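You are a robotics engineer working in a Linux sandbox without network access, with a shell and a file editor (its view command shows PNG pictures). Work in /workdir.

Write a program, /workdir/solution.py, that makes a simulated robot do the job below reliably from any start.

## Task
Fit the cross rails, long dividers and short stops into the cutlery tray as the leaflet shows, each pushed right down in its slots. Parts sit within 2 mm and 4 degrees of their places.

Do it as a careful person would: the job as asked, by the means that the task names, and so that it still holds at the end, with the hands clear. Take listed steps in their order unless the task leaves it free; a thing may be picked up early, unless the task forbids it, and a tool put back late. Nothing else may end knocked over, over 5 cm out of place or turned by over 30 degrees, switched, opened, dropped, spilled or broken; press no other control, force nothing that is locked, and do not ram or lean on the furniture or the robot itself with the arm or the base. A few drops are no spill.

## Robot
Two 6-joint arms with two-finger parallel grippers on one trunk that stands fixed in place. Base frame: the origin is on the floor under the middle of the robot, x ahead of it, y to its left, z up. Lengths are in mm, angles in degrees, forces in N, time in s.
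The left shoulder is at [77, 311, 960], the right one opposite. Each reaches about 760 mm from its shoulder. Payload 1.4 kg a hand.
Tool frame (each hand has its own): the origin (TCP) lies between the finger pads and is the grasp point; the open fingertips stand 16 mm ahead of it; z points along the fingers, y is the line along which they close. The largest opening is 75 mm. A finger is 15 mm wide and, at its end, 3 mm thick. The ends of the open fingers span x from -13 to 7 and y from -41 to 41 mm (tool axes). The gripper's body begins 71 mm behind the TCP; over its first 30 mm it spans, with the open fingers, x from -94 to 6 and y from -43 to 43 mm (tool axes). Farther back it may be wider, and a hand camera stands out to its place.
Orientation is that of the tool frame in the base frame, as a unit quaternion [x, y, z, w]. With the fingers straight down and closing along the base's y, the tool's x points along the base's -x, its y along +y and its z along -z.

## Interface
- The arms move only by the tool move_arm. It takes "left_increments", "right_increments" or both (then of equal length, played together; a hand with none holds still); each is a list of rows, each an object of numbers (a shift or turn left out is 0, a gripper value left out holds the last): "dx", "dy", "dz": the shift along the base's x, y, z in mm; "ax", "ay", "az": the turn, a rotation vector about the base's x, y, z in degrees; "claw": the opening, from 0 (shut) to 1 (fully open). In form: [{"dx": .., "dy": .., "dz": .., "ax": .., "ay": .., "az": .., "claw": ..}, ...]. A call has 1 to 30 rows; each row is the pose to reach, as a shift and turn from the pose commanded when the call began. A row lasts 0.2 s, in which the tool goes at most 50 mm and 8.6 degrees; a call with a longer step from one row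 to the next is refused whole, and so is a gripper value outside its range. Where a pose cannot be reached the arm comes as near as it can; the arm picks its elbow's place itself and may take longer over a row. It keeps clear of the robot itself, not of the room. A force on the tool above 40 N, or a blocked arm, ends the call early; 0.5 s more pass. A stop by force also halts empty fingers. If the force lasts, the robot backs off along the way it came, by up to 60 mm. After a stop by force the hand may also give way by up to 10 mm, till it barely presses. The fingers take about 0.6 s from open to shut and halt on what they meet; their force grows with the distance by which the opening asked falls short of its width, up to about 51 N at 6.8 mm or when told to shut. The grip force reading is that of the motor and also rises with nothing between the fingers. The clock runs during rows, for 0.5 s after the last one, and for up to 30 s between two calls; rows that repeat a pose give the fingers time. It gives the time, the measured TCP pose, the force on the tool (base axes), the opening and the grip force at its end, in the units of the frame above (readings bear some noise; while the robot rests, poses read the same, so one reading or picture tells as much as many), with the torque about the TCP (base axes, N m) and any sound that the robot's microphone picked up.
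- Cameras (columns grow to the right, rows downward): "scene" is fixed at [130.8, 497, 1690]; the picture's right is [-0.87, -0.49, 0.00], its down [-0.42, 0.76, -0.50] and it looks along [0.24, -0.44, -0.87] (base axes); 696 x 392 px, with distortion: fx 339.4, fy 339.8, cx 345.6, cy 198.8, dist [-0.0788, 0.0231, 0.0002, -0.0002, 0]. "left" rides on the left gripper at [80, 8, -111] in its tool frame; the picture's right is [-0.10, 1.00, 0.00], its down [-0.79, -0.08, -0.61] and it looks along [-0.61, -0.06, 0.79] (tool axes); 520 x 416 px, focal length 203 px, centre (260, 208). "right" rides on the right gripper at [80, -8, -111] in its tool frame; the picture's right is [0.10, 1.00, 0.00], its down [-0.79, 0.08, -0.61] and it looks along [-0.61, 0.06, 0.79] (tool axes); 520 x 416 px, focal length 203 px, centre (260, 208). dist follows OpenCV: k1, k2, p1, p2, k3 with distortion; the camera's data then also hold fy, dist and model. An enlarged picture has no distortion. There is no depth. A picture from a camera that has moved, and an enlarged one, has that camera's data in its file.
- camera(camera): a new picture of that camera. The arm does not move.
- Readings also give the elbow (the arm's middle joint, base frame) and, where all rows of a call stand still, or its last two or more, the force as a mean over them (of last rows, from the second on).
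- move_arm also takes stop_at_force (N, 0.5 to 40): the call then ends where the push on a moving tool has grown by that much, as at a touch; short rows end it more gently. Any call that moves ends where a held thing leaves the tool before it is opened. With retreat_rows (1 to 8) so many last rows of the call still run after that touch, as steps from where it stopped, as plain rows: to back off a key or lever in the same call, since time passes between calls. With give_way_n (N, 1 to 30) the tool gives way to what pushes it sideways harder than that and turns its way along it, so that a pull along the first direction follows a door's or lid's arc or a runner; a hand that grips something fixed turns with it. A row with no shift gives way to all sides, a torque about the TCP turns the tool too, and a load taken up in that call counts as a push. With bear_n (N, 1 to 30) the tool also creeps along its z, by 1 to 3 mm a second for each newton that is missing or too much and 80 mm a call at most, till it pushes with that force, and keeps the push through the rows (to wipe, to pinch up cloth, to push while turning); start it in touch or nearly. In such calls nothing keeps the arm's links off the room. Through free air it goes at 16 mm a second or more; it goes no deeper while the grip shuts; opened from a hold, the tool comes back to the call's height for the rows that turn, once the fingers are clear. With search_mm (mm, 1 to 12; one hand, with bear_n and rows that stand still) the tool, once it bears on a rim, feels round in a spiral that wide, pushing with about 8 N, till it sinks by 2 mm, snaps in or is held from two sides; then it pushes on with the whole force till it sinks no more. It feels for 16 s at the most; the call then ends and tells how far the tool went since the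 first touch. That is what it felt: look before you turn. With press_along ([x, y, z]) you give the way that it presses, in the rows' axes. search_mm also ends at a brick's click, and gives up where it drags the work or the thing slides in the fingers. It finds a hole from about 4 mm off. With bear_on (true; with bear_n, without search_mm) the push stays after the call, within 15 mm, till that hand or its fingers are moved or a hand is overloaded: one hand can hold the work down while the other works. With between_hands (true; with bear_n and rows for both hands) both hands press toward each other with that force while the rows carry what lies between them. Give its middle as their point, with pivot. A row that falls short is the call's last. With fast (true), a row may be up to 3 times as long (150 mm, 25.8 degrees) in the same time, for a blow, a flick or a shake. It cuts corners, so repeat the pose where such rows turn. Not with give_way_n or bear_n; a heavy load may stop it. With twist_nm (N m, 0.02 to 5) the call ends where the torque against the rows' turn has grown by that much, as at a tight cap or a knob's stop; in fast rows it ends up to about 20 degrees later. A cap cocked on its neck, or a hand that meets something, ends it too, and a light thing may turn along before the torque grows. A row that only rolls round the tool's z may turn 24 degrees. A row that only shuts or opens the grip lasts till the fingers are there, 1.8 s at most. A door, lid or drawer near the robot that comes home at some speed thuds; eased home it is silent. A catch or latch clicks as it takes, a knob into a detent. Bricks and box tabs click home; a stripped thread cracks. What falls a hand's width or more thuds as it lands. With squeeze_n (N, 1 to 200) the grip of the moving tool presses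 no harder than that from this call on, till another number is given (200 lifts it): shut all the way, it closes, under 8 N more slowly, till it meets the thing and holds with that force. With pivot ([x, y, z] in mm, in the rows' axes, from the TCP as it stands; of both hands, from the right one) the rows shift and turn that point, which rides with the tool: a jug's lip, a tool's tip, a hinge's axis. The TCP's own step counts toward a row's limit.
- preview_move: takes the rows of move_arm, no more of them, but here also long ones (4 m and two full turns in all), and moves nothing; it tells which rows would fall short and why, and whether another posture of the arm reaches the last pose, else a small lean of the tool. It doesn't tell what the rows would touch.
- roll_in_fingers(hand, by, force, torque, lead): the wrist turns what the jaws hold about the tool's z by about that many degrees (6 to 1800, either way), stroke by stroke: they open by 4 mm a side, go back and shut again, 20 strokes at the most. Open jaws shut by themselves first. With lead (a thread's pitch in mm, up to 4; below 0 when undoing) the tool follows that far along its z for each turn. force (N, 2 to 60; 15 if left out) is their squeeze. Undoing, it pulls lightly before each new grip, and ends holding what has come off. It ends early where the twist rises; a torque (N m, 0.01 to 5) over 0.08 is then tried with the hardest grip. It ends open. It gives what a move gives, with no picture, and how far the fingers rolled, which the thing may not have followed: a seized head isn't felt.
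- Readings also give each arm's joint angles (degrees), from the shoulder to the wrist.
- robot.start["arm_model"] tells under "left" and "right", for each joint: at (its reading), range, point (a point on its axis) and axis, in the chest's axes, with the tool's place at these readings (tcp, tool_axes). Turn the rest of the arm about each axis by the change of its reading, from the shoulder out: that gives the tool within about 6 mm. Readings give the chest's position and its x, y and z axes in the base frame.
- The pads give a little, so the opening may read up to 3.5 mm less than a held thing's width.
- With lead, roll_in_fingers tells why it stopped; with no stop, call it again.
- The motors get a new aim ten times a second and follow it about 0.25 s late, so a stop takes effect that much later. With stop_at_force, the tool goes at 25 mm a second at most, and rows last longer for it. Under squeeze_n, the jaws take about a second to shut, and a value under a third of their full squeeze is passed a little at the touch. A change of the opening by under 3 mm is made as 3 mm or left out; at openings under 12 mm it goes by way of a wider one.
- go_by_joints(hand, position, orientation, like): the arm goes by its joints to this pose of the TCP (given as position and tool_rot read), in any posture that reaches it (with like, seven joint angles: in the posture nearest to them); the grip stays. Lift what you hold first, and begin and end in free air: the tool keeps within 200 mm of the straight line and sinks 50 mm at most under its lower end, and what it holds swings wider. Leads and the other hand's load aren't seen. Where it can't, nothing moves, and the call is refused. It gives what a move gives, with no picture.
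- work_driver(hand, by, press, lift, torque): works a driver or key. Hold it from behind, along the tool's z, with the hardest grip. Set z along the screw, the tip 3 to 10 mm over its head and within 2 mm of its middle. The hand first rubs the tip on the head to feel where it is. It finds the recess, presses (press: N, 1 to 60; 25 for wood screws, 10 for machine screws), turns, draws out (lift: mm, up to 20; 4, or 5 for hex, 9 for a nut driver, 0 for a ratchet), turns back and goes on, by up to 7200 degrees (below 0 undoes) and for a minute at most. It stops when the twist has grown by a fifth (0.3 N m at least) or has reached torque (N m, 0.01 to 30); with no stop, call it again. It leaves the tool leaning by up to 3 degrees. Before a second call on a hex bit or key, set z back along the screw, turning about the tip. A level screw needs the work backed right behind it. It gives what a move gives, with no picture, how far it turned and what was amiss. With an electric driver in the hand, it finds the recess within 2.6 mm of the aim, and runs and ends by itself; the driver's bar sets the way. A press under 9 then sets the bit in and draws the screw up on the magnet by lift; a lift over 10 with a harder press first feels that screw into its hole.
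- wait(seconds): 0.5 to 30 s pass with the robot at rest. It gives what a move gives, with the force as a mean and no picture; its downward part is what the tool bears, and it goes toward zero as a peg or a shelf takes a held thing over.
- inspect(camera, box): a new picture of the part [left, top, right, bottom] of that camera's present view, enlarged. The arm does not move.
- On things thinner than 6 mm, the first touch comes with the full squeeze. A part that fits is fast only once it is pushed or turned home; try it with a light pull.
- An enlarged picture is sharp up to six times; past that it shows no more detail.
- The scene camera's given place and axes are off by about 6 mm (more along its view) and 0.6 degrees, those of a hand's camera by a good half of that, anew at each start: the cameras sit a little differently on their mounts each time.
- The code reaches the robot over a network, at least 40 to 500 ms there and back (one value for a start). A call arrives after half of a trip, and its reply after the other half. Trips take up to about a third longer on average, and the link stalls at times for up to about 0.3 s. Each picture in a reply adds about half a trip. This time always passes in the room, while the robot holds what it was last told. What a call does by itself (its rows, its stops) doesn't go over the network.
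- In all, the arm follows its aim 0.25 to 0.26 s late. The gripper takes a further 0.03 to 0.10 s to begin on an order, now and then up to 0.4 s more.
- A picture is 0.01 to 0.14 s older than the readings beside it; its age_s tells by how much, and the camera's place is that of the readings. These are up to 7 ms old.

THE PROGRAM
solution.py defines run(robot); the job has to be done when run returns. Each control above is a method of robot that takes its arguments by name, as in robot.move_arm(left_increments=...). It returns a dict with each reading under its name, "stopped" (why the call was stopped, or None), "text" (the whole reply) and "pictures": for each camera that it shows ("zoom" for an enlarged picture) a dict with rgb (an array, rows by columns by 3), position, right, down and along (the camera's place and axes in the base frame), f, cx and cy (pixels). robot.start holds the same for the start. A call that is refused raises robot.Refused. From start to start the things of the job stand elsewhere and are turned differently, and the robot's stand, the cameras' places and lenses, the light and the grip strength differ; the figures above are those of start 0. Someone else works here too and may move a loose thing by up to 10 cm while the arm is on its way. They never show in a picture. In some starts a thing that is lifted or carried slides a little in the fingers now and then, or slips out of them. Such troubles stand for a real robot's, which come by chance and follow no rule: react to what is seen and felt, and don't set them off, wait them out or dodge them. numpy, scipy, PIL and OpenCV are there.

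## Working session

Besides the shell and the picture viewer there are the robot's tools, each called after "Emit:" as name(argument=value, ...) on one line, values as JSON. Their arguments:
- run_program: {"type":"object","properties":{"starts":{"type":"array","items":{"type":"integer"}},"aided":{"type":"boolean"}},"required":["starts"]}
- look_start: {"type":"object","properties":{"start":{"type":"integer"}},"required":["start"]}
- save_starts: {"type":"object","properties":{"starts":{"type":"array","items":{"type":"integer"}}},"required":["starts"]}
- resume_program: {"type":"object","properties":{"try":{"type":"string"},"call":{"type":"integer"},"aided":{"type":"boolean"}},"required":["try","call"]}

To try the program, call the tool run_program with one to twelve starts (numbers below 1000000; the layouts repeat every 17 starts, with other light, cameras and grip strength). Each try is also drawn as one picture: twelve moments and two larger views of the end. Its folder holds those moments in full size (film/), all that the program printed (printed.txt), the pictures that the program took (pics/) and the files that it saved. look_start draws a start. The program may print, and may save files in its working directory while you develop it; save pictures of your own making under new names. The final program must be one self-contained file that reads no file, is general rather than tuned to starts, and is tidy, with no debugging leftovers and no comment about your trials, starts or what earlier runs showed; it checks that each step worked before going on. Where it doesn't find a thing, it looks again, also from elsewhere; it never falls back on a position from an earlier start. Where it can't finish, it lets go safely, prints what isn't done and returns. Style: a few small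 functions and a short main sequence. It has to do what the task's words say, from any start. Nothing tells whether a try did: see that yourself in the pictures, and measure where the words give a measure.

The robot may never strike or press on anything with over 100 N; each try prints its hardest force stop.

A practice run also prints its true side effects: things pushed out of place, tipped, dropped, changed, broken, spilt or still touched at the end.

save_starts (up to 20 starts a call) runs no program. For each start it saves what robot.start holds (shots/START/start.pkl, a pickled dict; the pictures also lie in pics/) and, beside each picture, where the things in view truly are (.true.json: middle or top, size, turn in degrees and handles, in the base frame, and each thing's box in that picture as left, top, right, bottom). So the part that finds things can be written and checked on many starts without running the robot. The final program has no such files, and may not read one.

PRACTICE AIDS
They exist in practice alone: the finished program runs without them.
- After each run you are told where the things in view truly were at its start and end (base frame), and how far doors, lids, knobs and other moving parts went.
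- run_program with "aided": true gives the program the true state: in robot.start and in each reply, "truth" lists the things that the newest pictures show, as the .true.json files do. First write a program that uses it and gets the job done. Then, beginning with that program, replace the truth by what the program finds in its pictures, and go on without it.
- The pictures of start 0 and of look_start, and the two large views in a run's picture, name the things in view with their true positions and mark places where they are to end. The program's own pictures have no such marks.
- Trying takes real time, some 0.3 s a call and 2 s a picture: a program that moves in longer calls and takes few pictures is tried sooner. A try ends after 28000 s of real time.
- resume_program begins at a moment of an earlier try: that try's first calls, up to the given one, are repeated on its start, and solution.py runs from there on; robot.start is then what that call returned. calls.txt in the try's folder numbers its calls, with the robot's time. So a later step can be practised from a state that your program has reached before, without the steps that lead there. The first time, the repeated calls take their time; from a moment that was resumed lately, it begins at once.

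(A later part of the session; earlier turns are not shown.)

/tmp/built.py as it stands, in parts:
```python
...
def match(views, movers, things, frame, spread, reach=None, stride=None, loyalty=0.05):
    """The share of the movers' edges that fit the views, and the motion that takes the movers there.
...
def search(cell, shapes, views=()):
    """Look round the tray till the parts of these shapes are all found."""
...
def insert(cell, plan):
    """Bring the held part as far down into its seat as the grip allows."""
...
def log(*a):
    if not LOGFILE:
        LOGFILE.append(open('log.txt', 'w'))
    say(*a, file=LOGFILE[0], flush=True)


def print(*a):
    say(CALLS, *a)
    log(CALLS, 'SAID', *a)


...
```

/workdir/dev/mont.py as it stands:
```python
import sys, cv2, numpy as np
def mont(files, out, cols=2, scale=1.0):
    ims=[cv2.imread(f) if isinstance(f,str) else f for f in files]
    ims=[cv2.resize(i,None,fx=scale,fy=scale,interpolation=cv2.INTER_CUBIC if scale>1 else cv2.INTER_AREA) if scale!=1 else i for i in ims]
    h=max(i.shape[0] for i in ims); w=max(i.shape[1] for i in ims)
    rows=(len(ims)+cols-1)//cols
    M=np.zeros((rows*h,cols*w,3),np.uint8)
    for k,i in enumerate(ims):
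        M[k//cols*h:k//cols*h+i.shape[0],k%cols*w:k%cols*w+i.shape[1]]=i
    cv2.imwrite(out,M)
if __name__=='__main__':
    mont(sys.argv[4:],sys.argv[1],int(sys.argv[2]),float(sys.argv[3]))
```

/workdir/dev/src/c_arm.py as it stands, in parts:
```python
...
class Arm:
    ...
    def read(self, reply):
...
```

```bash
cd /workdir/dev; cat src/d_survey.py src/e_plan.py src/f_skills.py src/g_main.py
```

```text
def find_tray(cell, arm):
    """Look from post to post for the tray; gives the joint angles and the true camera pose where it was seen."""
    for x, y, z, heading, lean in POSTS:
        cell.travel(arm, hand_pose((x, y * arm.sign, z), heading * arm.sign, lean), FULL_OPENING)
        view = arm.picture()
        arm.find_fingers(view)
        view.eye = arm.eye
        seen = locate_tray(view)
        if seen is not None:
            cell.tray = cell.tray or Thing(TRAY, on_table(seen))
            seen = seen @ WAYS_ROUND[int(seen[:3, 0] @ cell.tray.pose[:3, 0] < 0)]
            return arm.joints, cell.tray.pose @ inv(seen) @ view.eye
    raise Trouble(f'the {arm.side} camera does not find the tray')


def calibrate(cell, arm):
    """Look at the tray from well-spread postures and fit the arm's model to what the camera saw; gives the views."""
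    sightings, views = [find_tray(cell, arm)], []
    arm.calibrate(sightings)
    options = viewpoints(arm, cell.middle, (260, 330))
    while options and len(sightings) < 5:
        distances = [min(np.linalg.norm(joints - seen) for seen, _ in sightings) for _, joints in options]
        cell.travel(arm, options.pop(np.argmax(distances))[0])
        view = arm.picture()
        arm.find_fingers(view)
        view.eye = arm.eye
        if cell.place_eye(arm, view, 5):
            sightings.append((arm.joints, view.eye))
            views.append(view)
            misses = arm.calibrate(sightings)
            debug('miss', joints=arm.joints, miss=misses, offsets=arm.offsets, base=twist(arm.base))
            if misses.max() > 5:
                sightings.pop(misses.argmax())
                arm.calibrate(sightings)
        else:
            sightings = [find_tray(cell, arm)]
            arm.calibrate(sightings)
    return views


def find_parts(cell, views, shape):
    """Add the parts of this shape that near views show well to the loose ones."""
    def fitted(part, place, near):
        part.pose, turn = place, 200 / shape.size[0]
        lattice = (6 + shape.size[0] / 10, 8, 4, 0, 0, 3 * turn), (3, 2, 4, 1, 1, turn)
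        share = cell.see_part(part, near, place, (3, 3, 3, 0.3, 0.3, turn), *lattice)
        debug('found', name=shape.name, share=share, views=len(near), at=twist(part.pose), err=find_error(cell, part))
        return Fit(share, part.pose)

    for place in part_places(views, shape, cell.tray):
        others, part = cell.things, Thing(shape, place @ WAYS_ROUND[int(place[:3, 0] @ cell.tray.pose[:3, 0] < 0)])
        if cell.lacks(shape) and clearance(part.points, others) > 1:
            near = [view for view in views if view.shows(part) > 0.6 and np.linalg.norm((view.eye - place)[:2, 3]) < 330]
            near = sorted(near, key=lambda view: np.linalg.norm((view.eye - place)[:2, 3]))[:2]
            cell.loose.append(part)
            best = fitted(part, part.pose, near)
            if shape is DIVIDER and best.share > 0.5:
                turned = fitted(part, best.pose @ HALF_TURN, near)
                best = turned if turned.share > best.share + 0.04 else best
            part.pose = best.pose
            if best.share < 0.6 or part.pose[2, 3] > FOOT_Z + 5 or clearance(part.points, others) < 0:
                cell.loose.remove(part)


def look_at(cell, target, distance=360, earlier=()):
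    """A view of the target from above and from elsewhere than the earlier ones, as a list that is empty if no hand gets there."""
    def cost(option):
        arm, tool = option
        eye = (tool @ arm.mount)[:3, 3]
        apart = min([np.linalg.norm(eye - view.eye[:3, 3]) for view in earlier] + [220])
        return np.linalg.norm((eye - target)[:2]) + np.linalg.norm(arm.pivots[0] - tool[:3, 3]) / 4 - 2 * apart

    options = [(arm, tool) for arm in cell.arms for tool, _ in viewpoints(arm, target, (distance,))]
    if not options:
        return []
    arm, tool = min(options, key=cost)
    cell.make_room(arm, arm.tool, tool)
    cell.travel(arm, tool, FULL_OPENING)
    view = arm.picture().hide(cell.other(arm).lumps())
    if not cell.place_eye(arm, view, 2):
        cell.seek_tray(arm)
        cell.place_eye(arm, view, 2)
    return [view]


def search(cell, shapes, views=()):
    """Look round the tray till the parts of these shapes are all found."""
    views = list(views)
    for spots in zip(SPOTS[::2], SPOTS[1::2]):
        if any(map(cell.lacks, shapes)):
            views += [view for spot in spots for view in look_at(cell, apply(cell.ahead, (*spot, 40)))]
            for shape in filter(cell.lacks, SEATS if views else ()):
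                find_parts(cell, views, shape)


def survey(cell):
    views = []
    for arm in cell.arms:
        cell.park(cell.other(arm))
        views += calibrate(cell, arm)
    search(cell, SEATS, views)
FACE_GRIPS = {RAIL: (-22, 15), DIVIDER: (-40, 22), STOP: (0, 18)}
EAR_GRIP = 4
PULL = 45

# A grip's pose is the tool's in the part's frame; short is how far above its seat it has to let the part go.
Grip = namedtuple('Grip', 'pose width short cost')
Plan = namedtuple('Plan', 'cost arm seat grip part take opening', defaults=(None,) * 6)


def grips(shape):
    """The ways to hold a part near its top: by its faces, or a stop by its ears where the arm has to reach far."""
    along, depth = FACE_GRIPS[shape]
    for lean, flip in product(range(0, 50, 5), WAYS_ROUND):
        centring = depth * (np.tan(np.radians(lean)) - np.tan(np.radians(42 - lean))) / 2
        faces = hand_pose((along + centring, 0, shape.size[2] - depth), 0, lean) @ pose((0, 0, -16))
        yield Grip(flip @ faces, shape.size[1], 0, lean / 8)
        if shape is STOP:
            ears = hand_pose((0, 0, shape.size[2] - EAR_GRIP), 90, lean) @ pose((-3.5, 0, -15.5))
            yield Grip(flip @ ears, shape.size[0], EAR_GRIP, 6 + lean / 8)


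def strain(arm, tools, bend):
    """How awkward these poses are for the arm, which is at its best with the elbow bent and the wrist off its stops."""
    cost, joints = 0, arm.zero
    for tool in tools:
        joints, miss = arm.solve(tool, joints)
        if miss > 0.5:
            return np.inf
        room = np.minimum(joints - arm.limits[:, 0], arm.limits[:, 1] - joints)
        cost = max(cost, max(0, bend - joints[2]) ** 2 / 50 + ((12 - room[3:]).clip(0) ** 2).sum() / 10)
    return cost


def crowding(tool, opening, things):
    points = apply(tool, np.vstack(hand_lumps(opening)))
    return max(0, 5 - clearance(points, things), 5 + TABLE_Z - points[:, 2].min()) ** 2 / 2


def faces_outward(arm, tool):
    return tool[:2, 0] @ unit(tool[:2, 3] - arm.pivots[0, :2]) < 0.3


def seat_plans(cell, shape, seat):
    """The ways to hold a part while it goes into this seat, best first."""
    plans = []
    for arm, grip in product(cell.arms, grips(shape)):
        tool = raised(cell.tray.pose @ seat @ grip.pose, 2 * grip.short)
        if faces_outward(arm, tool):
            cost = grip.cost + strain(arm, [tool, raised(tool, 60)], 70) + crowding(tool, grip.width + 14, cell.things)
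            plans.append(Plan(cost, arm, seat, grip))
    return sorted(plans, key=lambda plan: plan.cost)


def best_plan(cell, part, plans):
    """The best of these ways by which the part can also be taken from where it stands."""
    best = Plan(1000)
    others = [thing for thing in cell.things if thing is not part]
    for plan, flip in product(plans, WAYS_ROUND[:1] if part.shape is DIVIDER else WAYS_ROUND):
        take = flip @ plan.grip.pose
        tool, cost = part.pose @ take, plan.cost
        if cost < best.cost and faces_outward(plan.arm, tool):
            cost += strain(plan.arm, [tool, raised(tool, 45)], 50)
            if cost < best.cost:
                openings = [min(FULL_OPENING, plan.grip.width + room) for room in (22, 14, 8)]
                penalty, opening = min((crowding(tool, opening, others) + 1.8 * i, opening) for i, opening in enumerate(openings))
                if cost + penalty < best.cost:
                    best = plan._replace(cost=cost + penalty, part=part, take=take, opening=opening)
    return best


def match_parts(cell, shape):
    """Plans for the empty seats of this kind, as far as there are parts, with the least cost in all."""
    parts = [part for part in cell.loose if part.shape is shape]
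    ways = [seat_plans(cell, shape, seat) for seat in cell.empty(shape)]
    plans = [[best_plan(cell, part, way) for part in parts] for way in ways]
    return [plans[i][j] for i, j in zip(*linear_sum_assignment([[plan.cost for plan in row] for row in plans]))]


def too_far(cell, shape):
    """Whether the arms would reach these seats much better with the tray pulled toward the robot."""
    shift, costs = pose(-PULL * cell.ahead[:3, 0]), []
    for motion in (shift, inv(shift)):
        costs.append(max([plan.cost for plan in match_parts(cell, shape)], default=0))
        cell.move_tray(motion)
    return costs[0] > costs[1] + 10
RIM, EAR_LEDGE, PLAIN_LANE = 50, 12, 15
PRESS_ALONG = {RAIL: 35, DIVIDER: 70, STOP: 0}


def pick(cell, plan):
    """Take the part and lift it clear."""
    arm, part, views = plan.arm, plan.part, []
    cell.make_room(arm, raised(part.pose @ plan.take, 60), raised(cell.tray.pose @ plan.seat @ plan.grip.pose, 70))
    if part.shape is STOP:
        cell.stand_by(arm, part)
        views = cell.observe(arm, part)
    cell.travel(arm, raised(part.pose @ plan.take, 70), FULL_OPENING)
    views.append(arm.picture())
    cell.place_eye(arm, views[-1], 2)
    if cell.see_part(part, views, part.pose, (3, 3, 2, 0.3, 0.3, 1), (12, 9, 3, 0, 0, 2), (2, 1.5, 3, 1, 1, 1)) < 0.5:
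        raise Trouble(f'a {part.shape.name} is not where it stood')
    depth = plan.grip.short or FACE_GRIPS[part.shape][1]
    arm.move(raised(part.pose @ plan.take, depth + 14), speed=100, opening=plan.opening, pause=2)
    if cell.see_part(part, [arm.picture()], part.pose, (0.5, 2, 0.7, 0.3, 0.3, 1), (0, 3, 0, 0, 0, 0), (1, 1.5, 1, 1, 1, 1)) < 0.4:
        raise Trouble(f'a {part.shape.name} is not under the hand')
    arm.move(part.pose @ plan.take, speed=60)
    if arm.settle(part.pose @ plan.take) > 5:
        raise Trouble(f'the hand does not get to a {part.shape.name}')
    arm.grip(0)
    debug('shut', miss=twist(inv(arm.tool) @ part.pose @ plan.take), w=arm.opening)
    if abs(arm.opening - plan.grip.width) > 3.5:
        raise Trouble(f'the fingers missed a {part.shape.name}')
    arm.held, arm.hold = part, inv(arm.tool) @ part.pose @ plan.take @ inv(plan.grip.pose)
    arm.move(raised(arm.tool, 20), speed=50)


def offset(cell, plan):
    """Where the part is from its seat: lengthwise, and across and up at its two ends."""
    seen = inv(cell.tray.pose @ plan.seat) @ plan.part.pose
    ends = apply(seen, np.outer((-1, 1), (plan.part.shape.size[0] / 2, 0, 0)))
    return seen[0, 3], ends[:, 1], ends[:, 2]


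def both_views(cell, plan, doubt):
    far, own = cell.observe(cell.other(plan.arm), plan.part), plan.arm.picture()
    if not cell.place_eye(plan.arm, own, doubt) and not far:
        raise Trouble('neither camera sees the tray')
    return [own] + far


def watch(cell, plan, doubt=1):
    """Look at the held part and the tray with both hands' cameras. The part can slide and swivel between the pads."""
    arm, part = plan.arm, plan.part
    slip = twist(arm.hold @ plan.grip.pose) * (1, 0, 1, 0, 1, 0)
    arm.hold = pose(slip[:3], slip[3:]) @ inv(plan.grip.pose)
    views = both_views(cell, plan, doubt)
    part.pose = arm.tool @ arm.hold
    spread = (0.5 * doubt, 0.5, 0.5 * doubt, 0.25, 0.25 * doubt, 0.25)
    swivel = np.degrees(1 / np.linalg.norm(apply(arm.hold, part.shape.points)[:, ::2], axis=1).max())
    in_lane = part.shape is STOP and offset(cell, plan)[2].max() < RIM - 5
    for reach, stride in [(0, 2)] if in_lane else [(4 + 4 * doubt, 2), (39, 3)]:
        lattice = np.outer((reach, stride), (1, 0, 1, 0, swivel, 0)) + [[0], [1e-6]]
        if cell.see_part(part, views, arm.tool, spread, *lattice, 0.15) > 0.55:
            break
    arm.hold = inv(arm.tool) @ part.pose
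    along, across, heights = offset(cell, plan)
    debug('state', x=along, y=across, h=heights, F=arm.force, slip=twist(arm.hold @ plan.grip.pose), err=true_error(cell, plan))
    return along, across, heights


def work(cell, plan, place, push, shake=(0, 0, 0), rows=28):
    """Aim the part at a place near its seat and push it, shaking it lengthwise, across and round the upright.

    place, push (force and moment about the middle of the part's foot) and shake are in the seat's frame."""
    arm = plan.arm
    debug('work', offset=twist(place), push=push, shake=shake)
    place = cell.tray.pose @ plan.seat @ place
    tool = place @ inv(arm.hold)
    aims = []
    for phase in np.linspace(0, 2 * np.pi, rows if any(shake) else 1):
        along, across, turn = np.sin(phase * np.array((2, 1, 3))) * shake
        force, moment = np.add(push, (along, across, 0, 0, 0, turn)).reshape(2, 3) @ place[:3, :3].T
        aims.append(arm.aim_for(tool, np.r_[force, moment + np.cross(place[:3, 3] - tool[:3, 3], force)]))
    arm.play(arm.line(arm.aim, aims[0], 40) + aims[1:] + aims[-1:])


def set_down(cell, plan, ledge):
    """Line the part up just over this place in the seat's frame, where it meets a ledge, and lower it there."""
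    arm = plan.arm
    for _ in range(3):
        tool = cell.tray.pose @ plan.seat @ raised(pose(ledge), 5) @ inv(arm.hold)
        arm.move(tool, speed=60)
        arm.settle(tool)
        along, across, heights = watch(cell, plan, 2)
        if abs(along - ledge[0]) < 1 and np.abs(across - ledge[1]).max() < 1 + ledge[1] / 5 and np.ptp(heights) < 2.5:
            break
    arm.play(arm.line(arm.aim, raised(arm.aim, max(-8, ledge[2] - 0.5 - heights.mean())), 30))


def enter_grooves(cell, plan):
    """Get a long part's near end into its groove, push it home lengthwise, then find the far groove."""
    length, near = plan.part.shape.size[0], np.sign(plan.grip.pose[0, 0])
    ledge = (-1.5 * near, 0, RIM)
    set_down(cell, plan, ledge)
    work(cell, plan, pose(ledge), (0, 0, -3, 0, 0.3 * length * near, 0))
    for turn in range(6):
        along, across, heights = watch(cell, plan)
        if heights.max() < RIM - 3:
            return True
        if abs(along) > 4 or np.abs(across).max() > 5:
            return False
        force, dipped = 1.0 + 0.3 * turn, heights.min() < RIM - 2.5 and np.ptp(heights) > 0.7
        low = (-1, 1)[heights.argmin()] if dipped else -np.sign(along)
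        dip = pose((0, 0, RIM - 3), (0, low * np.degrees(6 / length), 0))
        work(cell, plan, dip, ((0.7 + 0.8 * dipped) * low, 0, -3 - dipped, 0, 0, 0), (0, force, force * length * dipped))
    return False


def pass_ledge(cell, plan, ledge, shake):
    set_down(cell, plan, ledge)
    work(cell, plan, pose(ledge), (0, 0, -2.5, 0, 0, 0))
    for turn in range(5):
        along, across, heights = watch(cell, plan)
        if heights.mean() < ledge[2] - 2.5:
            return True
        if abs(along) > 4 or heights.mean() > ledge[2] + 5:
            return False
        work(cell, plan, pose(ledge), (0, 0, -3, 0, 0, 0), np.array(shake) * (1 + turn / 4))
    return False


def enter_lane(cell, plan):
    """Get a stop's body between the lane's walls where they are plain, and then its ears into their notches."""
    return (pass_ledge(cell, plan, (0, PLAIN_LANE, RIM), (1.2, 0, 0))
            and sink(cell, plan, (0, PLAIN_LANE, EAR_LEDGE + 8))
            and pass_ledge(cell, plan, (0, 0, EAR_LEDGE), (0, 1.5, 120)))


def sink(cell, plan, goal=(0, 0, 0)):
    """Lower the part between its guides to this place in the seat's frame, shaking it where it catches."""
    left, stuck = offset(cell, plan)[2].mean() - goal[2], 0
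    while left > 2.5 + goal[2] / 4 and stuck < 5:
        if stuck:
            force = 1.0 + 0.4 * stuck
            work(cell, plan, raised(pose(goal), left), (0, 0, -4, 0, 0, 0), (force, force, 100 * force))
        else:
            work(cell, plan, raised(pose(goal), max(0, left - 26)), (0, 0, -1 if goal[2] else -3, 0, 0, 0))
        before, left = left, watch(cell, plan)[2].mean() - goal[2]
        stuck = stuck + 1 if before - left < (4 if stuck else min(before, 26) - 7) else 0
    return stuck < 5


def insert(cell, plan):
    """Bring the held part as far down into its seat as the grip allows."""
    arm, is_stop = plan.arm, plan.part.shape is STOP
    cell.travel(arm, cell.tray.pose @ plan.seat @ pose((0, PLAIN_LANE * is_stop, RIM + 22)) @ inv(arm.hold))
    cell.stand_by(cell.other(arm), plan.part)
    for _ in range(3):
        watch(cell, plan, 4)
        if apply(inv(arm.hold), TIP)[2] - apply(plan.grip.pose, TIP)[2] > 7:
            raise Trouble(f'a {plan.part.shape.name} has slid down in the fingers')
        if (enter_lane if is_stop else enter_grooves)(cell, plan):
            if not plan.grip.short and sink(cell, plan):
                work(cell, plan, np.eye(4), (0, 0, -8, 0, 0, 0))
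            return
        arm.move(arm.tool, raised(arm.tool, RIM + 15 - offset(cell, plan)[2].min()), speed=60)
    raise Trouble(f'a {plan.part.shape.name} does not go into its slots')


def let_go(arm, opening):
    arm.held = None
    arm.play(arm.line(arm.aim, arm.aim_for(arm.tool), 60))
    arm.grip(min(opening, FULL_OPENING))
    arm.move(raised(arm.tool, 55), speed=100, pause=2)


def put_back(cell, plan, origin):
    """Stand the held part where it was taken from."""
    arm = plan.arm
    way = max(WAYS_ROUND, key=lambda way: np.trace(inv(plan.take) @ way @ plan.grip.pose))
    back = plan._replace(seat=inv(cell.tray.pose) @ origin @ way)
    cell.travel(arm, raised(origin @ way, 25) @ inv(arm.hold))
    cell.place_eye(arm, arm.picture(), 2)
    for height in (14, 2):
        arm.move(raised(origin @ way, height) @ inv(arm.hold), speed=40)
        arm.settle(raised(origin @ way, height) @ inv(arm.hold))
    work(cell, back, np.eye(4), (0, 0, -3, 0, 0, 0), (0, 1, 0))
    let_go(arm, plan.opening)
    plan.part.pose = origin


def height_left(cell, plan):
    """How far the cameras see the freed part above its seat; infinite if it is not in or over its slots."""
    part, tilt = plan.part, np.degrees(3 / plan.part.shape.size[0])
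    views = both_views(cell, plan, 3)
    part.pose = cell.tray.pose @ plan.seat
    share = cell.see_part(part, views, part.pose, (0.3, 0.3, 1, 0.3, tilt / 3, 0.2), (0, 0, 42, 0, 9 * tilt, 0), (1, 1, 1.5, 1, tilt, 1))
    along, across, heights = offset(cell, plan)
    debug('state', x=along, y=across, h=heights, home=share, err=true_error(cell, plan))
    return heights.max() if share > 0.5 else np.inf


def press(cell, plan):
    """Push the part's higher end down with the shut fingertips."""
    arm, shape, heights = plan.arm, plan.part.shape, offset(cell, plan)[2]
    tool = cell.tray.pose @ plan.seat @ plan.grip.pose
    top = apply(cell.tray.pose @ plan.seat, (PRESS_ALONG[shape] * (-1, 1)[heights.argmax()], 0, shape.size[2]))
    tool = pose(top - apply(tool, TIP)) @ tool
    over = raised(tool, max(0, heights.max()) + 8)
    arm.move(raised(over, 25), opening=0, pause=4)
    arm.move(over, speed=60)
    arm.settle(over)
    aims = arm.line(arm.aim, arm.aim_for(tool), 30)
    arm.play(aims + arm.line(aims[-1], arm.aim_for(tool, np.array((0, 0, -7, 0, 0, 0))), 40))
    arm.move(tool, raised(over, 37), speed=100)
    arm.grip(FULL_OPENING)


def press_home(cell, plan):
    """Press the freed part while it is not seen right down; gives the height that is left."""
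    height = height_left(cell, plan)
    for turn in range(3):
        if height > 1.5 or plan.grip.short and not turn:
            press(cell, plan)
            height = height_left(cell, plan)
    return height


def slide_tray(cell, distance):
    """Take the tray by its near wall and slide it away from the robot."""
    walls = [(arm, hand_pose((-145, 30 * arm.sign, 38), -90 * arm.sign, 10) @ pose((0, 0, -16))) for arm in cell.arms]
    arm, wall = min(walls, key=lambda pair: strain(pair[0], [cell.ahead @ pair[1]], 90))
    cell.park(cell.other(arm))
    cell.stand_by(arm, cell.tray)
    cell.observe(arm, cell.tray)
    for height, opening in ((70, FULL_OPENING), (30, 34)):
        cell.travel(arm, raised(cell.ahead @ wall, height), opening)
        cell.place_eye(arm, arm.picture(), 3)
    arm.move(cell.ahead @ wall, speed=60)
    if arm.settle(cell.ahead @ wall) < 5:
        arm.grip(0)
        before, goal = arm.tool, cell.ahead @ pose((distance, 0, -1)) @ wall
        debug('tray held', w=arm.opening, miss=gap(before, cell.ahead @ wall))
        arm.move(goal, speed=50)
        arm.settle(goal, 3, 2)
        cell.move_tray(on_table(arm.tool @ inv(before) @ cell.tray.pose) @ inv(cell.tray.pose))
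    let_go(arm, 34)
    cell.stand_by(arm, cell.tray)
    cell.observe(arm, cell.tray)
    debug('tray slid', tray=twist(cell.tray.pose))
def fit(cell, plan):
    """One go at taking a part and seating it. Where it fails, the hand ends empty and the part is sought anew."""
    arm, part, origin = plan.arm, plan.part, plan.part.pose
    debug('=====', name=part.shape.name, arm=arm.side, cost=plan.cost, seat=plan.seat[:2, 3], width=plan.grip.width, lean=np.degrees(np.arccos(-plan.grip.pose[2, 2])))
    try:
        pick(cell, plan)
        insert(cell, plan)
        let_go(arm, plan.grip.width + 16)
        height = press_home(cell, plan)
    except Trouble as trouble:
        print(f'Trying again: {trouble}.')
        if arm.held:
            put_back(cell, plan, origin)
        else:
            let_go(arm, max(arm.opening, plan.opening))
            cell.loose.remove(part)
        return
    if 2 < height < np.inf:
        print(f'Trying again: a {part.shape.name} hangs in its slots.')
        return
    if height == np.inf:
        print(f'A {part.shape.name} went into its slots, but the cameras do not confirm that it stayed there.')
    part.pose = cell.tray.pose @ plan.seat
    cell.loose.remove(part)
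    cell.done.append(plan)


def fill_seats(cell, shape):
    for _ in range(len(SEATS[shape]) + 4):
        search(cell, [shape])
        plans = [plan for plan in match_parts(cell, shape) if plan.arm]
        if not plans:
            break
        fit(cell, plans[0])
        if not cell.empty(shape):
            return
    raise Trouble(f'no way is left to fit a {shape.name}')


def fill_tray(cell):
    survey(cell)
    fill_seats(cell, RAIL)
    fill_seats(cell, DIVIDER)
    pulled = too_far(cell, STOP)
    if pulled:
        slide_tray(cell, -PULL)
    try:
        fill_seats(cell, STOP)
    finally:
        if pulled:
            slide_tray(cell, PULL)


def run(robot):
    cell = Cell(robot)
    try:
        fill_tray(cell)
    except (Trouble, robot.Refused) as trouble:
        print(f'Stopped: {trouble}.')
    for arm in cell.arms:
        cell.park(arm)
    left = [f'{len(cell.empty(shape))} {shape.name}' for shape in SEATS if cell.empty(shape)]
    print('Not fitted: ' + ', '.join(left) if left else 'All nine parts are seated.')
```

```bash
cd /workdir/dev; cat dbg.py inject.py exp7.py full.py build.py data.py st.py
```

```text
import pickle
np.set_printoptions(precision=1, suppress=True, linewidth=220)
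COUNT = [0]
LOGFILE = []
say = print


def log(*a):
    if not LOGFILE:
        LOGFILE.append(open('log.txt', 'w'))
    say(*a, file=LOGFILE[0], flush=True)


def print(*a):
    say(CALLS, *a)
    log(CALLS, 'SAID', *a)


LOG = []
DUMP = {}


def overlay(view, movers, things, scale=1.5):
    im = cv2.resize(view.rgb.astype(np.uint8)[:, :, ::-1], None, fx=scale, fy=scale, interpolation=cv2.INTER_CUBIC)
    _, pts, nor, st, _ = visible_edges(view, movers, things)
    if len(pts) == 0:
        return im
    px = view.project(pts)
    g_, w = find_edges(view, px, nor, st, 2)
    for p, g, c in zip(px, g_, w):
        q = ((p + 0.5) * scale - 0.5) * 16
        cv2.circle(im, (int(q[0]), int(q[1])), 16, (0, 255, 0) if abs(g) < 1.2 and c > .1 else (255, 0, 255), -1, cv2.LINE_AA, 4)
    return im


def debug(tag, view=None, movers=None, things=None, **values):
    name = ''
    if view is not None:
        COUNT[0] += 1
        name = 'd%03d_%s.jpg' % (COUNT[0], tag)
        cv2.imwrite(name, overlay(view, movers, things))
        DUMP[COUNT[0]] = dict(call=view.call, eye=view.eye, free=np.packbits(view.free), movers=[things.index(m) for m in movers if m in things],
                              things=[(t.shape.name, t.pose) for t in things])
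    log('[%d]' % CALLS[0], name or tag, *['%s=%s' % (k, np.round(v, 2) if not isinstance(v, str) else v) for k, v in values.items()])


CALLS = [0]


class Logged:
    def __init__(self, robot):
        self._robot, self.start, self.Refused, self.last = robot, robot.start, robot.Refused, robot.start
        self.truth = robot.start.get('truth')

    def __getattr__(self, name):
        def call(**kw):
            CALLS[0] += 1
            reply = getattr(self._robot, name)(**kw)
            self.truth = reply.get('truth') or self.truth
            if reply.get('truth') and CALLS[0] < 60:
                SEEN.extend(t for t in truth_things(self.truth) if t.shape is not TRAY)
            if 'time' in reply:
                self.last = reply
                extra = [l for l in reply['text'].split('\n') if l and not l.startswith(('left_', 'right_', 'time', 'chest', 'truth')) and 'joints allow' not in l]
                if extra or reply['stopped']:
                    log('[%d] NOTE' % CALLS[0], reply['stopped'], extra)
            return reply
        return call


_play = Arm.play


def logged_play(self, aims, opening=None, **kw):
    before = (self.aim, self.reading)
    ok = _play(self, aims, opening, **kw)
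    LOG.append((CALLS[0], self.side, before, np.array(aims), self.reading, self.joints, self.force, self.opening))
    return ok


Arm.play = logged_play


def truth_things(th):
    S = {'cutlery tray': (TRAY, 90), 'cross rail': (RAIL, 0), 'long divider': (DIVIDER, 90), 'short stop': (STOP, 0)}
    th = th['things'] if isinstance(th, dict) else th
    return [Thing(S[t['name']][0], pose((t['centre'][0], t['centre'][1], t['foot_top_z'][0]), (0, 0, t['yaw'] + S[t['name']][1]))) for t in th if t['name'] in S]


_view = View.__init__


def view_init(self, picture, eye):
    _view(self, picture, eye)
    self.call = CALLS[0]


View.__init__ = view_init


ROBOT = []


def true_error(cell, plan):
    '''Estimated minus true middle of the part, in the seat's frame.'''
    th = ROBOT[0].truth if ROBOT else None
    if not th:
        return 0
    th = th['things'] if isinstance(th, dict) else th
    part = plan.part
    middle = apply(part.pose, (0, 0, part.shape.size[2] / 2))
    trays = [t for t in truth_things(th) if t.shape is TRAY]
    same = [t for t in th if t['name'] == part.shape.name]
    if not trays or not same:
        return 0
    true = min(same, key=lambda t: np.linalg.norm(t['centre'] - middle))
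    tray = trays[0].pose
    if tray[:3, 0] @ cell.tray.pose[:3, 0] < 0:
        tray = tray @ pose(turn=(0, 0, 180))
    return np.r_[apply(inv(cell.tray.pose @ plan.seat), middle) - apply(inv(tray @ plan.seat), true['centre']), true['tilt']]


def guarded(main):
    def run(robot):
        robot = Logged(robot)
        ROBOT.append(robot)
        try:
            main(robot)
        finally:
            pickle.dump(LOG, open('log.pkl', 'wb'))
            pickle.dump(DUMP, open('dump.pkl', 'wb'))
    return run


def find_error(cell, part):
    '''Estimated minus true pose of a loose part relative to the tray, in the part's frame.'''
    things = truth_things(ROBOT[0].truth) if ROBOT and ROBOT[0].truth else []
    trays = [t for t in things if t.shape is TRAY]
    SEEN.extend(t for t in things if t.shape is not TRAY)
    if trays:
        SEEN_TRAY[:] = trays
    same = [t for t in SEEN if t.shape is part.shape]
    if not SEEN_TRAY or not same:
        return 0
    mine = SEEN_TRAY[0].pose @ inv(cell.tray.pose) @ part.pose
    return twist(inv(min(same, key=lambda t: np.linalg.norm(t.pose[:3, 3] - mine[:3, 3])).pose) @ mine)


SEEN, SEEN_TRAY = [], []
# debug only: lets the held part go at a random row of its carry
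RNG = []
FUSE = [None]
_play2 = Arm.play


def dropping_play(self, aims, opening=None):
    if self.held and FUSE[0] is not None:
        if len(aims) > FUSE[0]:
            k = FUSE[0]
            FUSE[0] = None
            rows = [dict(zip(('dx', 'dy', 'dz', 'ax', 'ay', 'az'), gap(self.aim, aim).tolist())) for aim in aims[:k + 3][:30]]
            rows[min(k, len(rows) - 1)]['claw'] = min(1, (self.opening + 14) / 75)
            reply = self.robot.move_arm(**{self.side + '_increments': rows})
            self.read(reply)
            self.aim = aims[len(rows) - 1]
            log('INJECTED drop at', np.round(twist(inv(CELL[0].tray.pose) @ self.held.pose)))
            name, self.held = self.held.shape.name, None
            _play2(self, [self.aim] * 4)
            raise Trouble(f'a {name} slipped out of the fingers')
        FUSE[0] -= len(aims)
    return _play2(self, aims, opening)


Arm.play = dropping_play
CELL = []
_cell = Cell.__init__


def cell_init(self, robot):
    _cell(self, robot)
    CELL.append(self)
    RNG.append(np.random.default_rng(int(abs(sum(robot.start['left_position']) * 1000))))


Cell.__init__ = cell_init
def collect(robot):
    cell = Cell(robot)
    survey(cell)
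    rng = RNG[0]
    for shape, count in ((RAIL, 2), (DIVIDER, 3), (STOP, 3)):
        victim = rng.integers(count)
        for k in range(count):
            plans = [plan for plan in match_parts(cell, shape) if plan.arm]
            if shape is STOP:
                missing = [s[1, 3] for s in cell.empty(DIVIDER)]
                plans = sorted(plans, key=lambda p: any(abs(p.seat[1, 3] - y) < 30 for y in missing))
            if not plans:
                break
            plan = plans[0]
            if k != victim and shape is not STOP:
                fit(cell, plan)
                continue
            try:
                debug('=====', name=shape.name, arm=plan.arm.side, cost=plan.cost)
                pick(cell, plan)
                FUSE[0] = int(rng.integers(1, 34))
                insert(cell, plan)
            except Trouble as trouble:
                log('SAID', trouble)
            FUSE[0] = None
            where = plan.part.points.mean(0)
            let_go(plan.arm, 75)
            cell.loose.remove(plan.part)
            views = []
            for _ in range(3):
                views += look_at(cell, np.r_[where[:2], TABLE_Z + 30], 300, views)
            th = robot.truth['things'] if isinstance(robot.truth, dict) else robot.truth
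            log('DROPPED', shape.name, COUNT[0], np.round(where).tolist(), [(t['centre'], t['yaw'], t['tilt'], t['foot_top_z']) for t in th if t['name'] in (shape.name, 'cutlery tray')])


run = guarded(collect)
run = guarded(run)
import sys,glob,os
d=os.path.dirname(os.path.abspath(__file__))
def source(extra=()):
    parts=[open(f).read().strip() for f in sorted(glob.glob(d+'/src/*.py'))]+[open(d+'/'+e).read().strip() for e in extra]
    return '\n\n\n'.join(parts)+'\n'
def module(extra=()):
    import types
    open('/tmp/built.py','w').write(source(extra))
    m=types.ModuleType('built'); exec(compile(source(extra),'/tmp/built.py','exec'),m.__dict__); return m
if __name__=='__main__':
    s=source(sys.argv[1:]); compile(s,'solution.py','exec')
    open(d+'/../solution.py','w').write(s); print(len(s.split('\n')),'lines')
import pickle,glob,json,re,numpy as np,cv2
def pics(run):
    return sorted(glob.glob(run+'/pics/*.png'))
def load(V,run,n):
    """the view of debug picture n, with its things"""
    D=load.cache.get(run) or load.cache.setdefault(run,pickle.load(open(run+'/dump.pkl','rb')))
    d=D[n]
    calls=[int(l.split()[0]) for l in open(run+'/calls.txt') if l.split()[-1] in('camera','inspect')]
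    f=pics(run)[calls.index(d['call'])+len(pics(run))-len(calls)]
    j=json.load(open(f[:-4]+'.json'))
    rgb=cv2.imread(f)[:,:,::-1]
    v=V.View(dict(rgb=rgb,f=j['f'],cx=j['cx'],cy=j['cy']),d['eye'])
    v.free=np.unpackbits(d['free'])[:v.free.size].reshape(v.free.shape).copy()
    S={s.name:s for s in (V.TRAY,V.RAIL,V.DIVIDER,V.STOP)}
    things=[V.Thing(S[n],p) for n,p in d['things']]
    return v,things,[things[i] for i in d['movers']]
load.cache={}
import sys,re
# compact view of a run's states: st.py DIR [first part] [last part]
lines=open(sys.argv[1]+'/log.txt').read().split('\n')
a=int(sys.argv[2]) if len(sys.argv)>2 else 1; b=int(sys.argv[3]) if len(sys.argv)>3 else 99
k=0; share=''
for l in lines:
    l=re.sub(r' +',' ',l).replace('[ ','[').replace(' ]',']').replace('-0. ','0 ').replace('0. ','0 ')
    if '=====' in l: k+=1
    if not a<=k<=b: continue
    if '_part.jpg' in l: share=l.split('share=')[1].split()[0]; continue
    if '_eye.jpg' in l:
        if float(l.split('share=')[1].split()[0])<0.7: print(l[:90])
        continue
    if ' state ' in l: print(l.replace(' state',''),'s='+share)
    elif ' work ' in l:
        v=re.findall(r'\[([^\]]*)\]',l)[1:]
        o=v[0].split(); p=v[1].split()
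        print('    -> z',o[2],'push',p[0],p[1],p[2],'shake',v[2])
    else: print(l[:170])
```

```bash
cd /workdir/runs; cat > /tmp/drops.py <<'E'
import re,glob,sys,os
def drops(pattern='/workdir/runs/020_*'):
    out=[]
    for run in sorted(glob.glob(pattern)):
        lines=open(run+'/log.txt').read().split('\n')
        for i,l in enumerate(lines):
            if l.startswith('DROPPED'):
                m=re.match(r'DROPPED (\D+) (\d+) (\[[^\]]*\]) (.*)',l)
                eyes=[]
                for k in range(i-1,0,-1):
                    if 'SAID' in lines[k]: break
                    e=re.search(r'd(\d+)_eye.jpg share=([\d.]+)',lines[k])
                    if e: eyes.append((int(e[1]),float(e[2])))
                out.append(dict(run=run,name=m[1],where=eval(m[3]),truth=eval(m[4]),eyes=eyes[::-1]))
    return out
if __name__=='__main__':
    for i,d in enumerate(drops()): print(i,os.path.basename(d['run']),d['name'],d['eyes'])
E
python3 /tmp/drops.py; python3 - <<'E'
import sys; sys.path.insert(0,'/tmp')
from drops import drops
import subprocess
D=drops()
f=[]
for i in (5,10,15,20,26,1): f+= ['%s/d%03d_eye.jpg'%(D[i]['run'],n) for n,_ in D[i]['eyes'][:3]]
subprocess.run(['python3','/workdir/dev/mont.py','/tmp/m.png','3','0.6']+f)
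E
```

```text
0 020_start1 cross rail [(45, 0.94), (46, 0.97), (47, 0.97)]
1 020_start1 long divider [(117, 0.81), (118, 0.84), (119, 0.81)]
2 020_start1 short stop [(165, 0.8), (166, 0.7), (167, 0.77)]
3 020_start1 short stop [(177, 0.79), (178, 0.76), (179, 0.75)]
4 020_start1 short stop [(201, 0.78), (202, 0.74), (203, 0.73)]
5 020_start10 cross rail [(44, 0.91), (45, 0.96), (46, 0.89)]
6 020_start10 long divider [(124, 0.88), (125, 0.88), (126, 0.86)]
7 020_start10 short stop [(171, 0.9), (172, 0.85), (173, 0.75)]
8 020_start10 short stop [(189, 0.9), (190, 0.84), (191, 0.75)]
9 020_start10 short stop [(197, 0.87), (198, 0.87), (199, 0.81)]
10 020_start12 cross rail [(59, 0.92), (60, 0.96), (61, 0.98)]
11 020_start12 long divider [(127, 0.96), (128, 0.0), (129, 0.0), (130, 0.99)]
12 020_start12 short stop [(142, 0.95), (143, 0.88), (144, 0.93)]
13 020_start12 short stop [(158, 0.96), (159, 0.95), (160, 0.95)]
14 020_start12 short stop [(174, 0.95), (175, 0.93), (176, 0.94)]
15 020_start2 cross rail [(75, 0.89), (76, 0.91), (77, 0.94)]
16 020_start2 long divider [(116, 0.85), (117, 0.83), (118, 0.79)]
17 020_start2 short stop [(175, 0.81), (176, 0.88), (177, 0.77)]
18 020_start2 short stop [(193, 0.81), (194, 0.85), (195, 0.79)]
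19 020_start2 short stop [(205, 0.8), (206, 0.77), (207, 0.72)]
20 020_start5 cross rail [(46, 0.91), (47, 0.91), (48, 0.94)]
21 020_start5 long divider [(151, 0.65), (152, 0.65), (153, 0.62), (154, 0.62), (155, 0.65), (156, 0.65)]
22 020_start5 short stop [(169, 0.83), (170, 0.6), (171, 0.6), (172, 0.97)]
23 020_start5 short stop [(178, 0.68), (179, 0.6), (180, 0.59), (181, 0.64), (182, 0.64)]
24 020_start5 short stop [(187, 0.75), (188, 0.67), (189, 0.67), (190, 0.7)]
25 020_start8 cross rail [(57, 0.96), (58, 0.97), (59, 0.94)]
26 020_start8 long divider [(97, 0.9), (98, 0.93), (99, 0.95)]
27 020_start8 short stop [(144, 0.9), (145, 0.87), (146, 0.91)]
28 020_start8 short stop [(152, 0.9), (153, 0.88), (154, 0.92)]
29 020_start8 short stop [(168, 0.88), (169, 0.83), (170, 0.84)]
```

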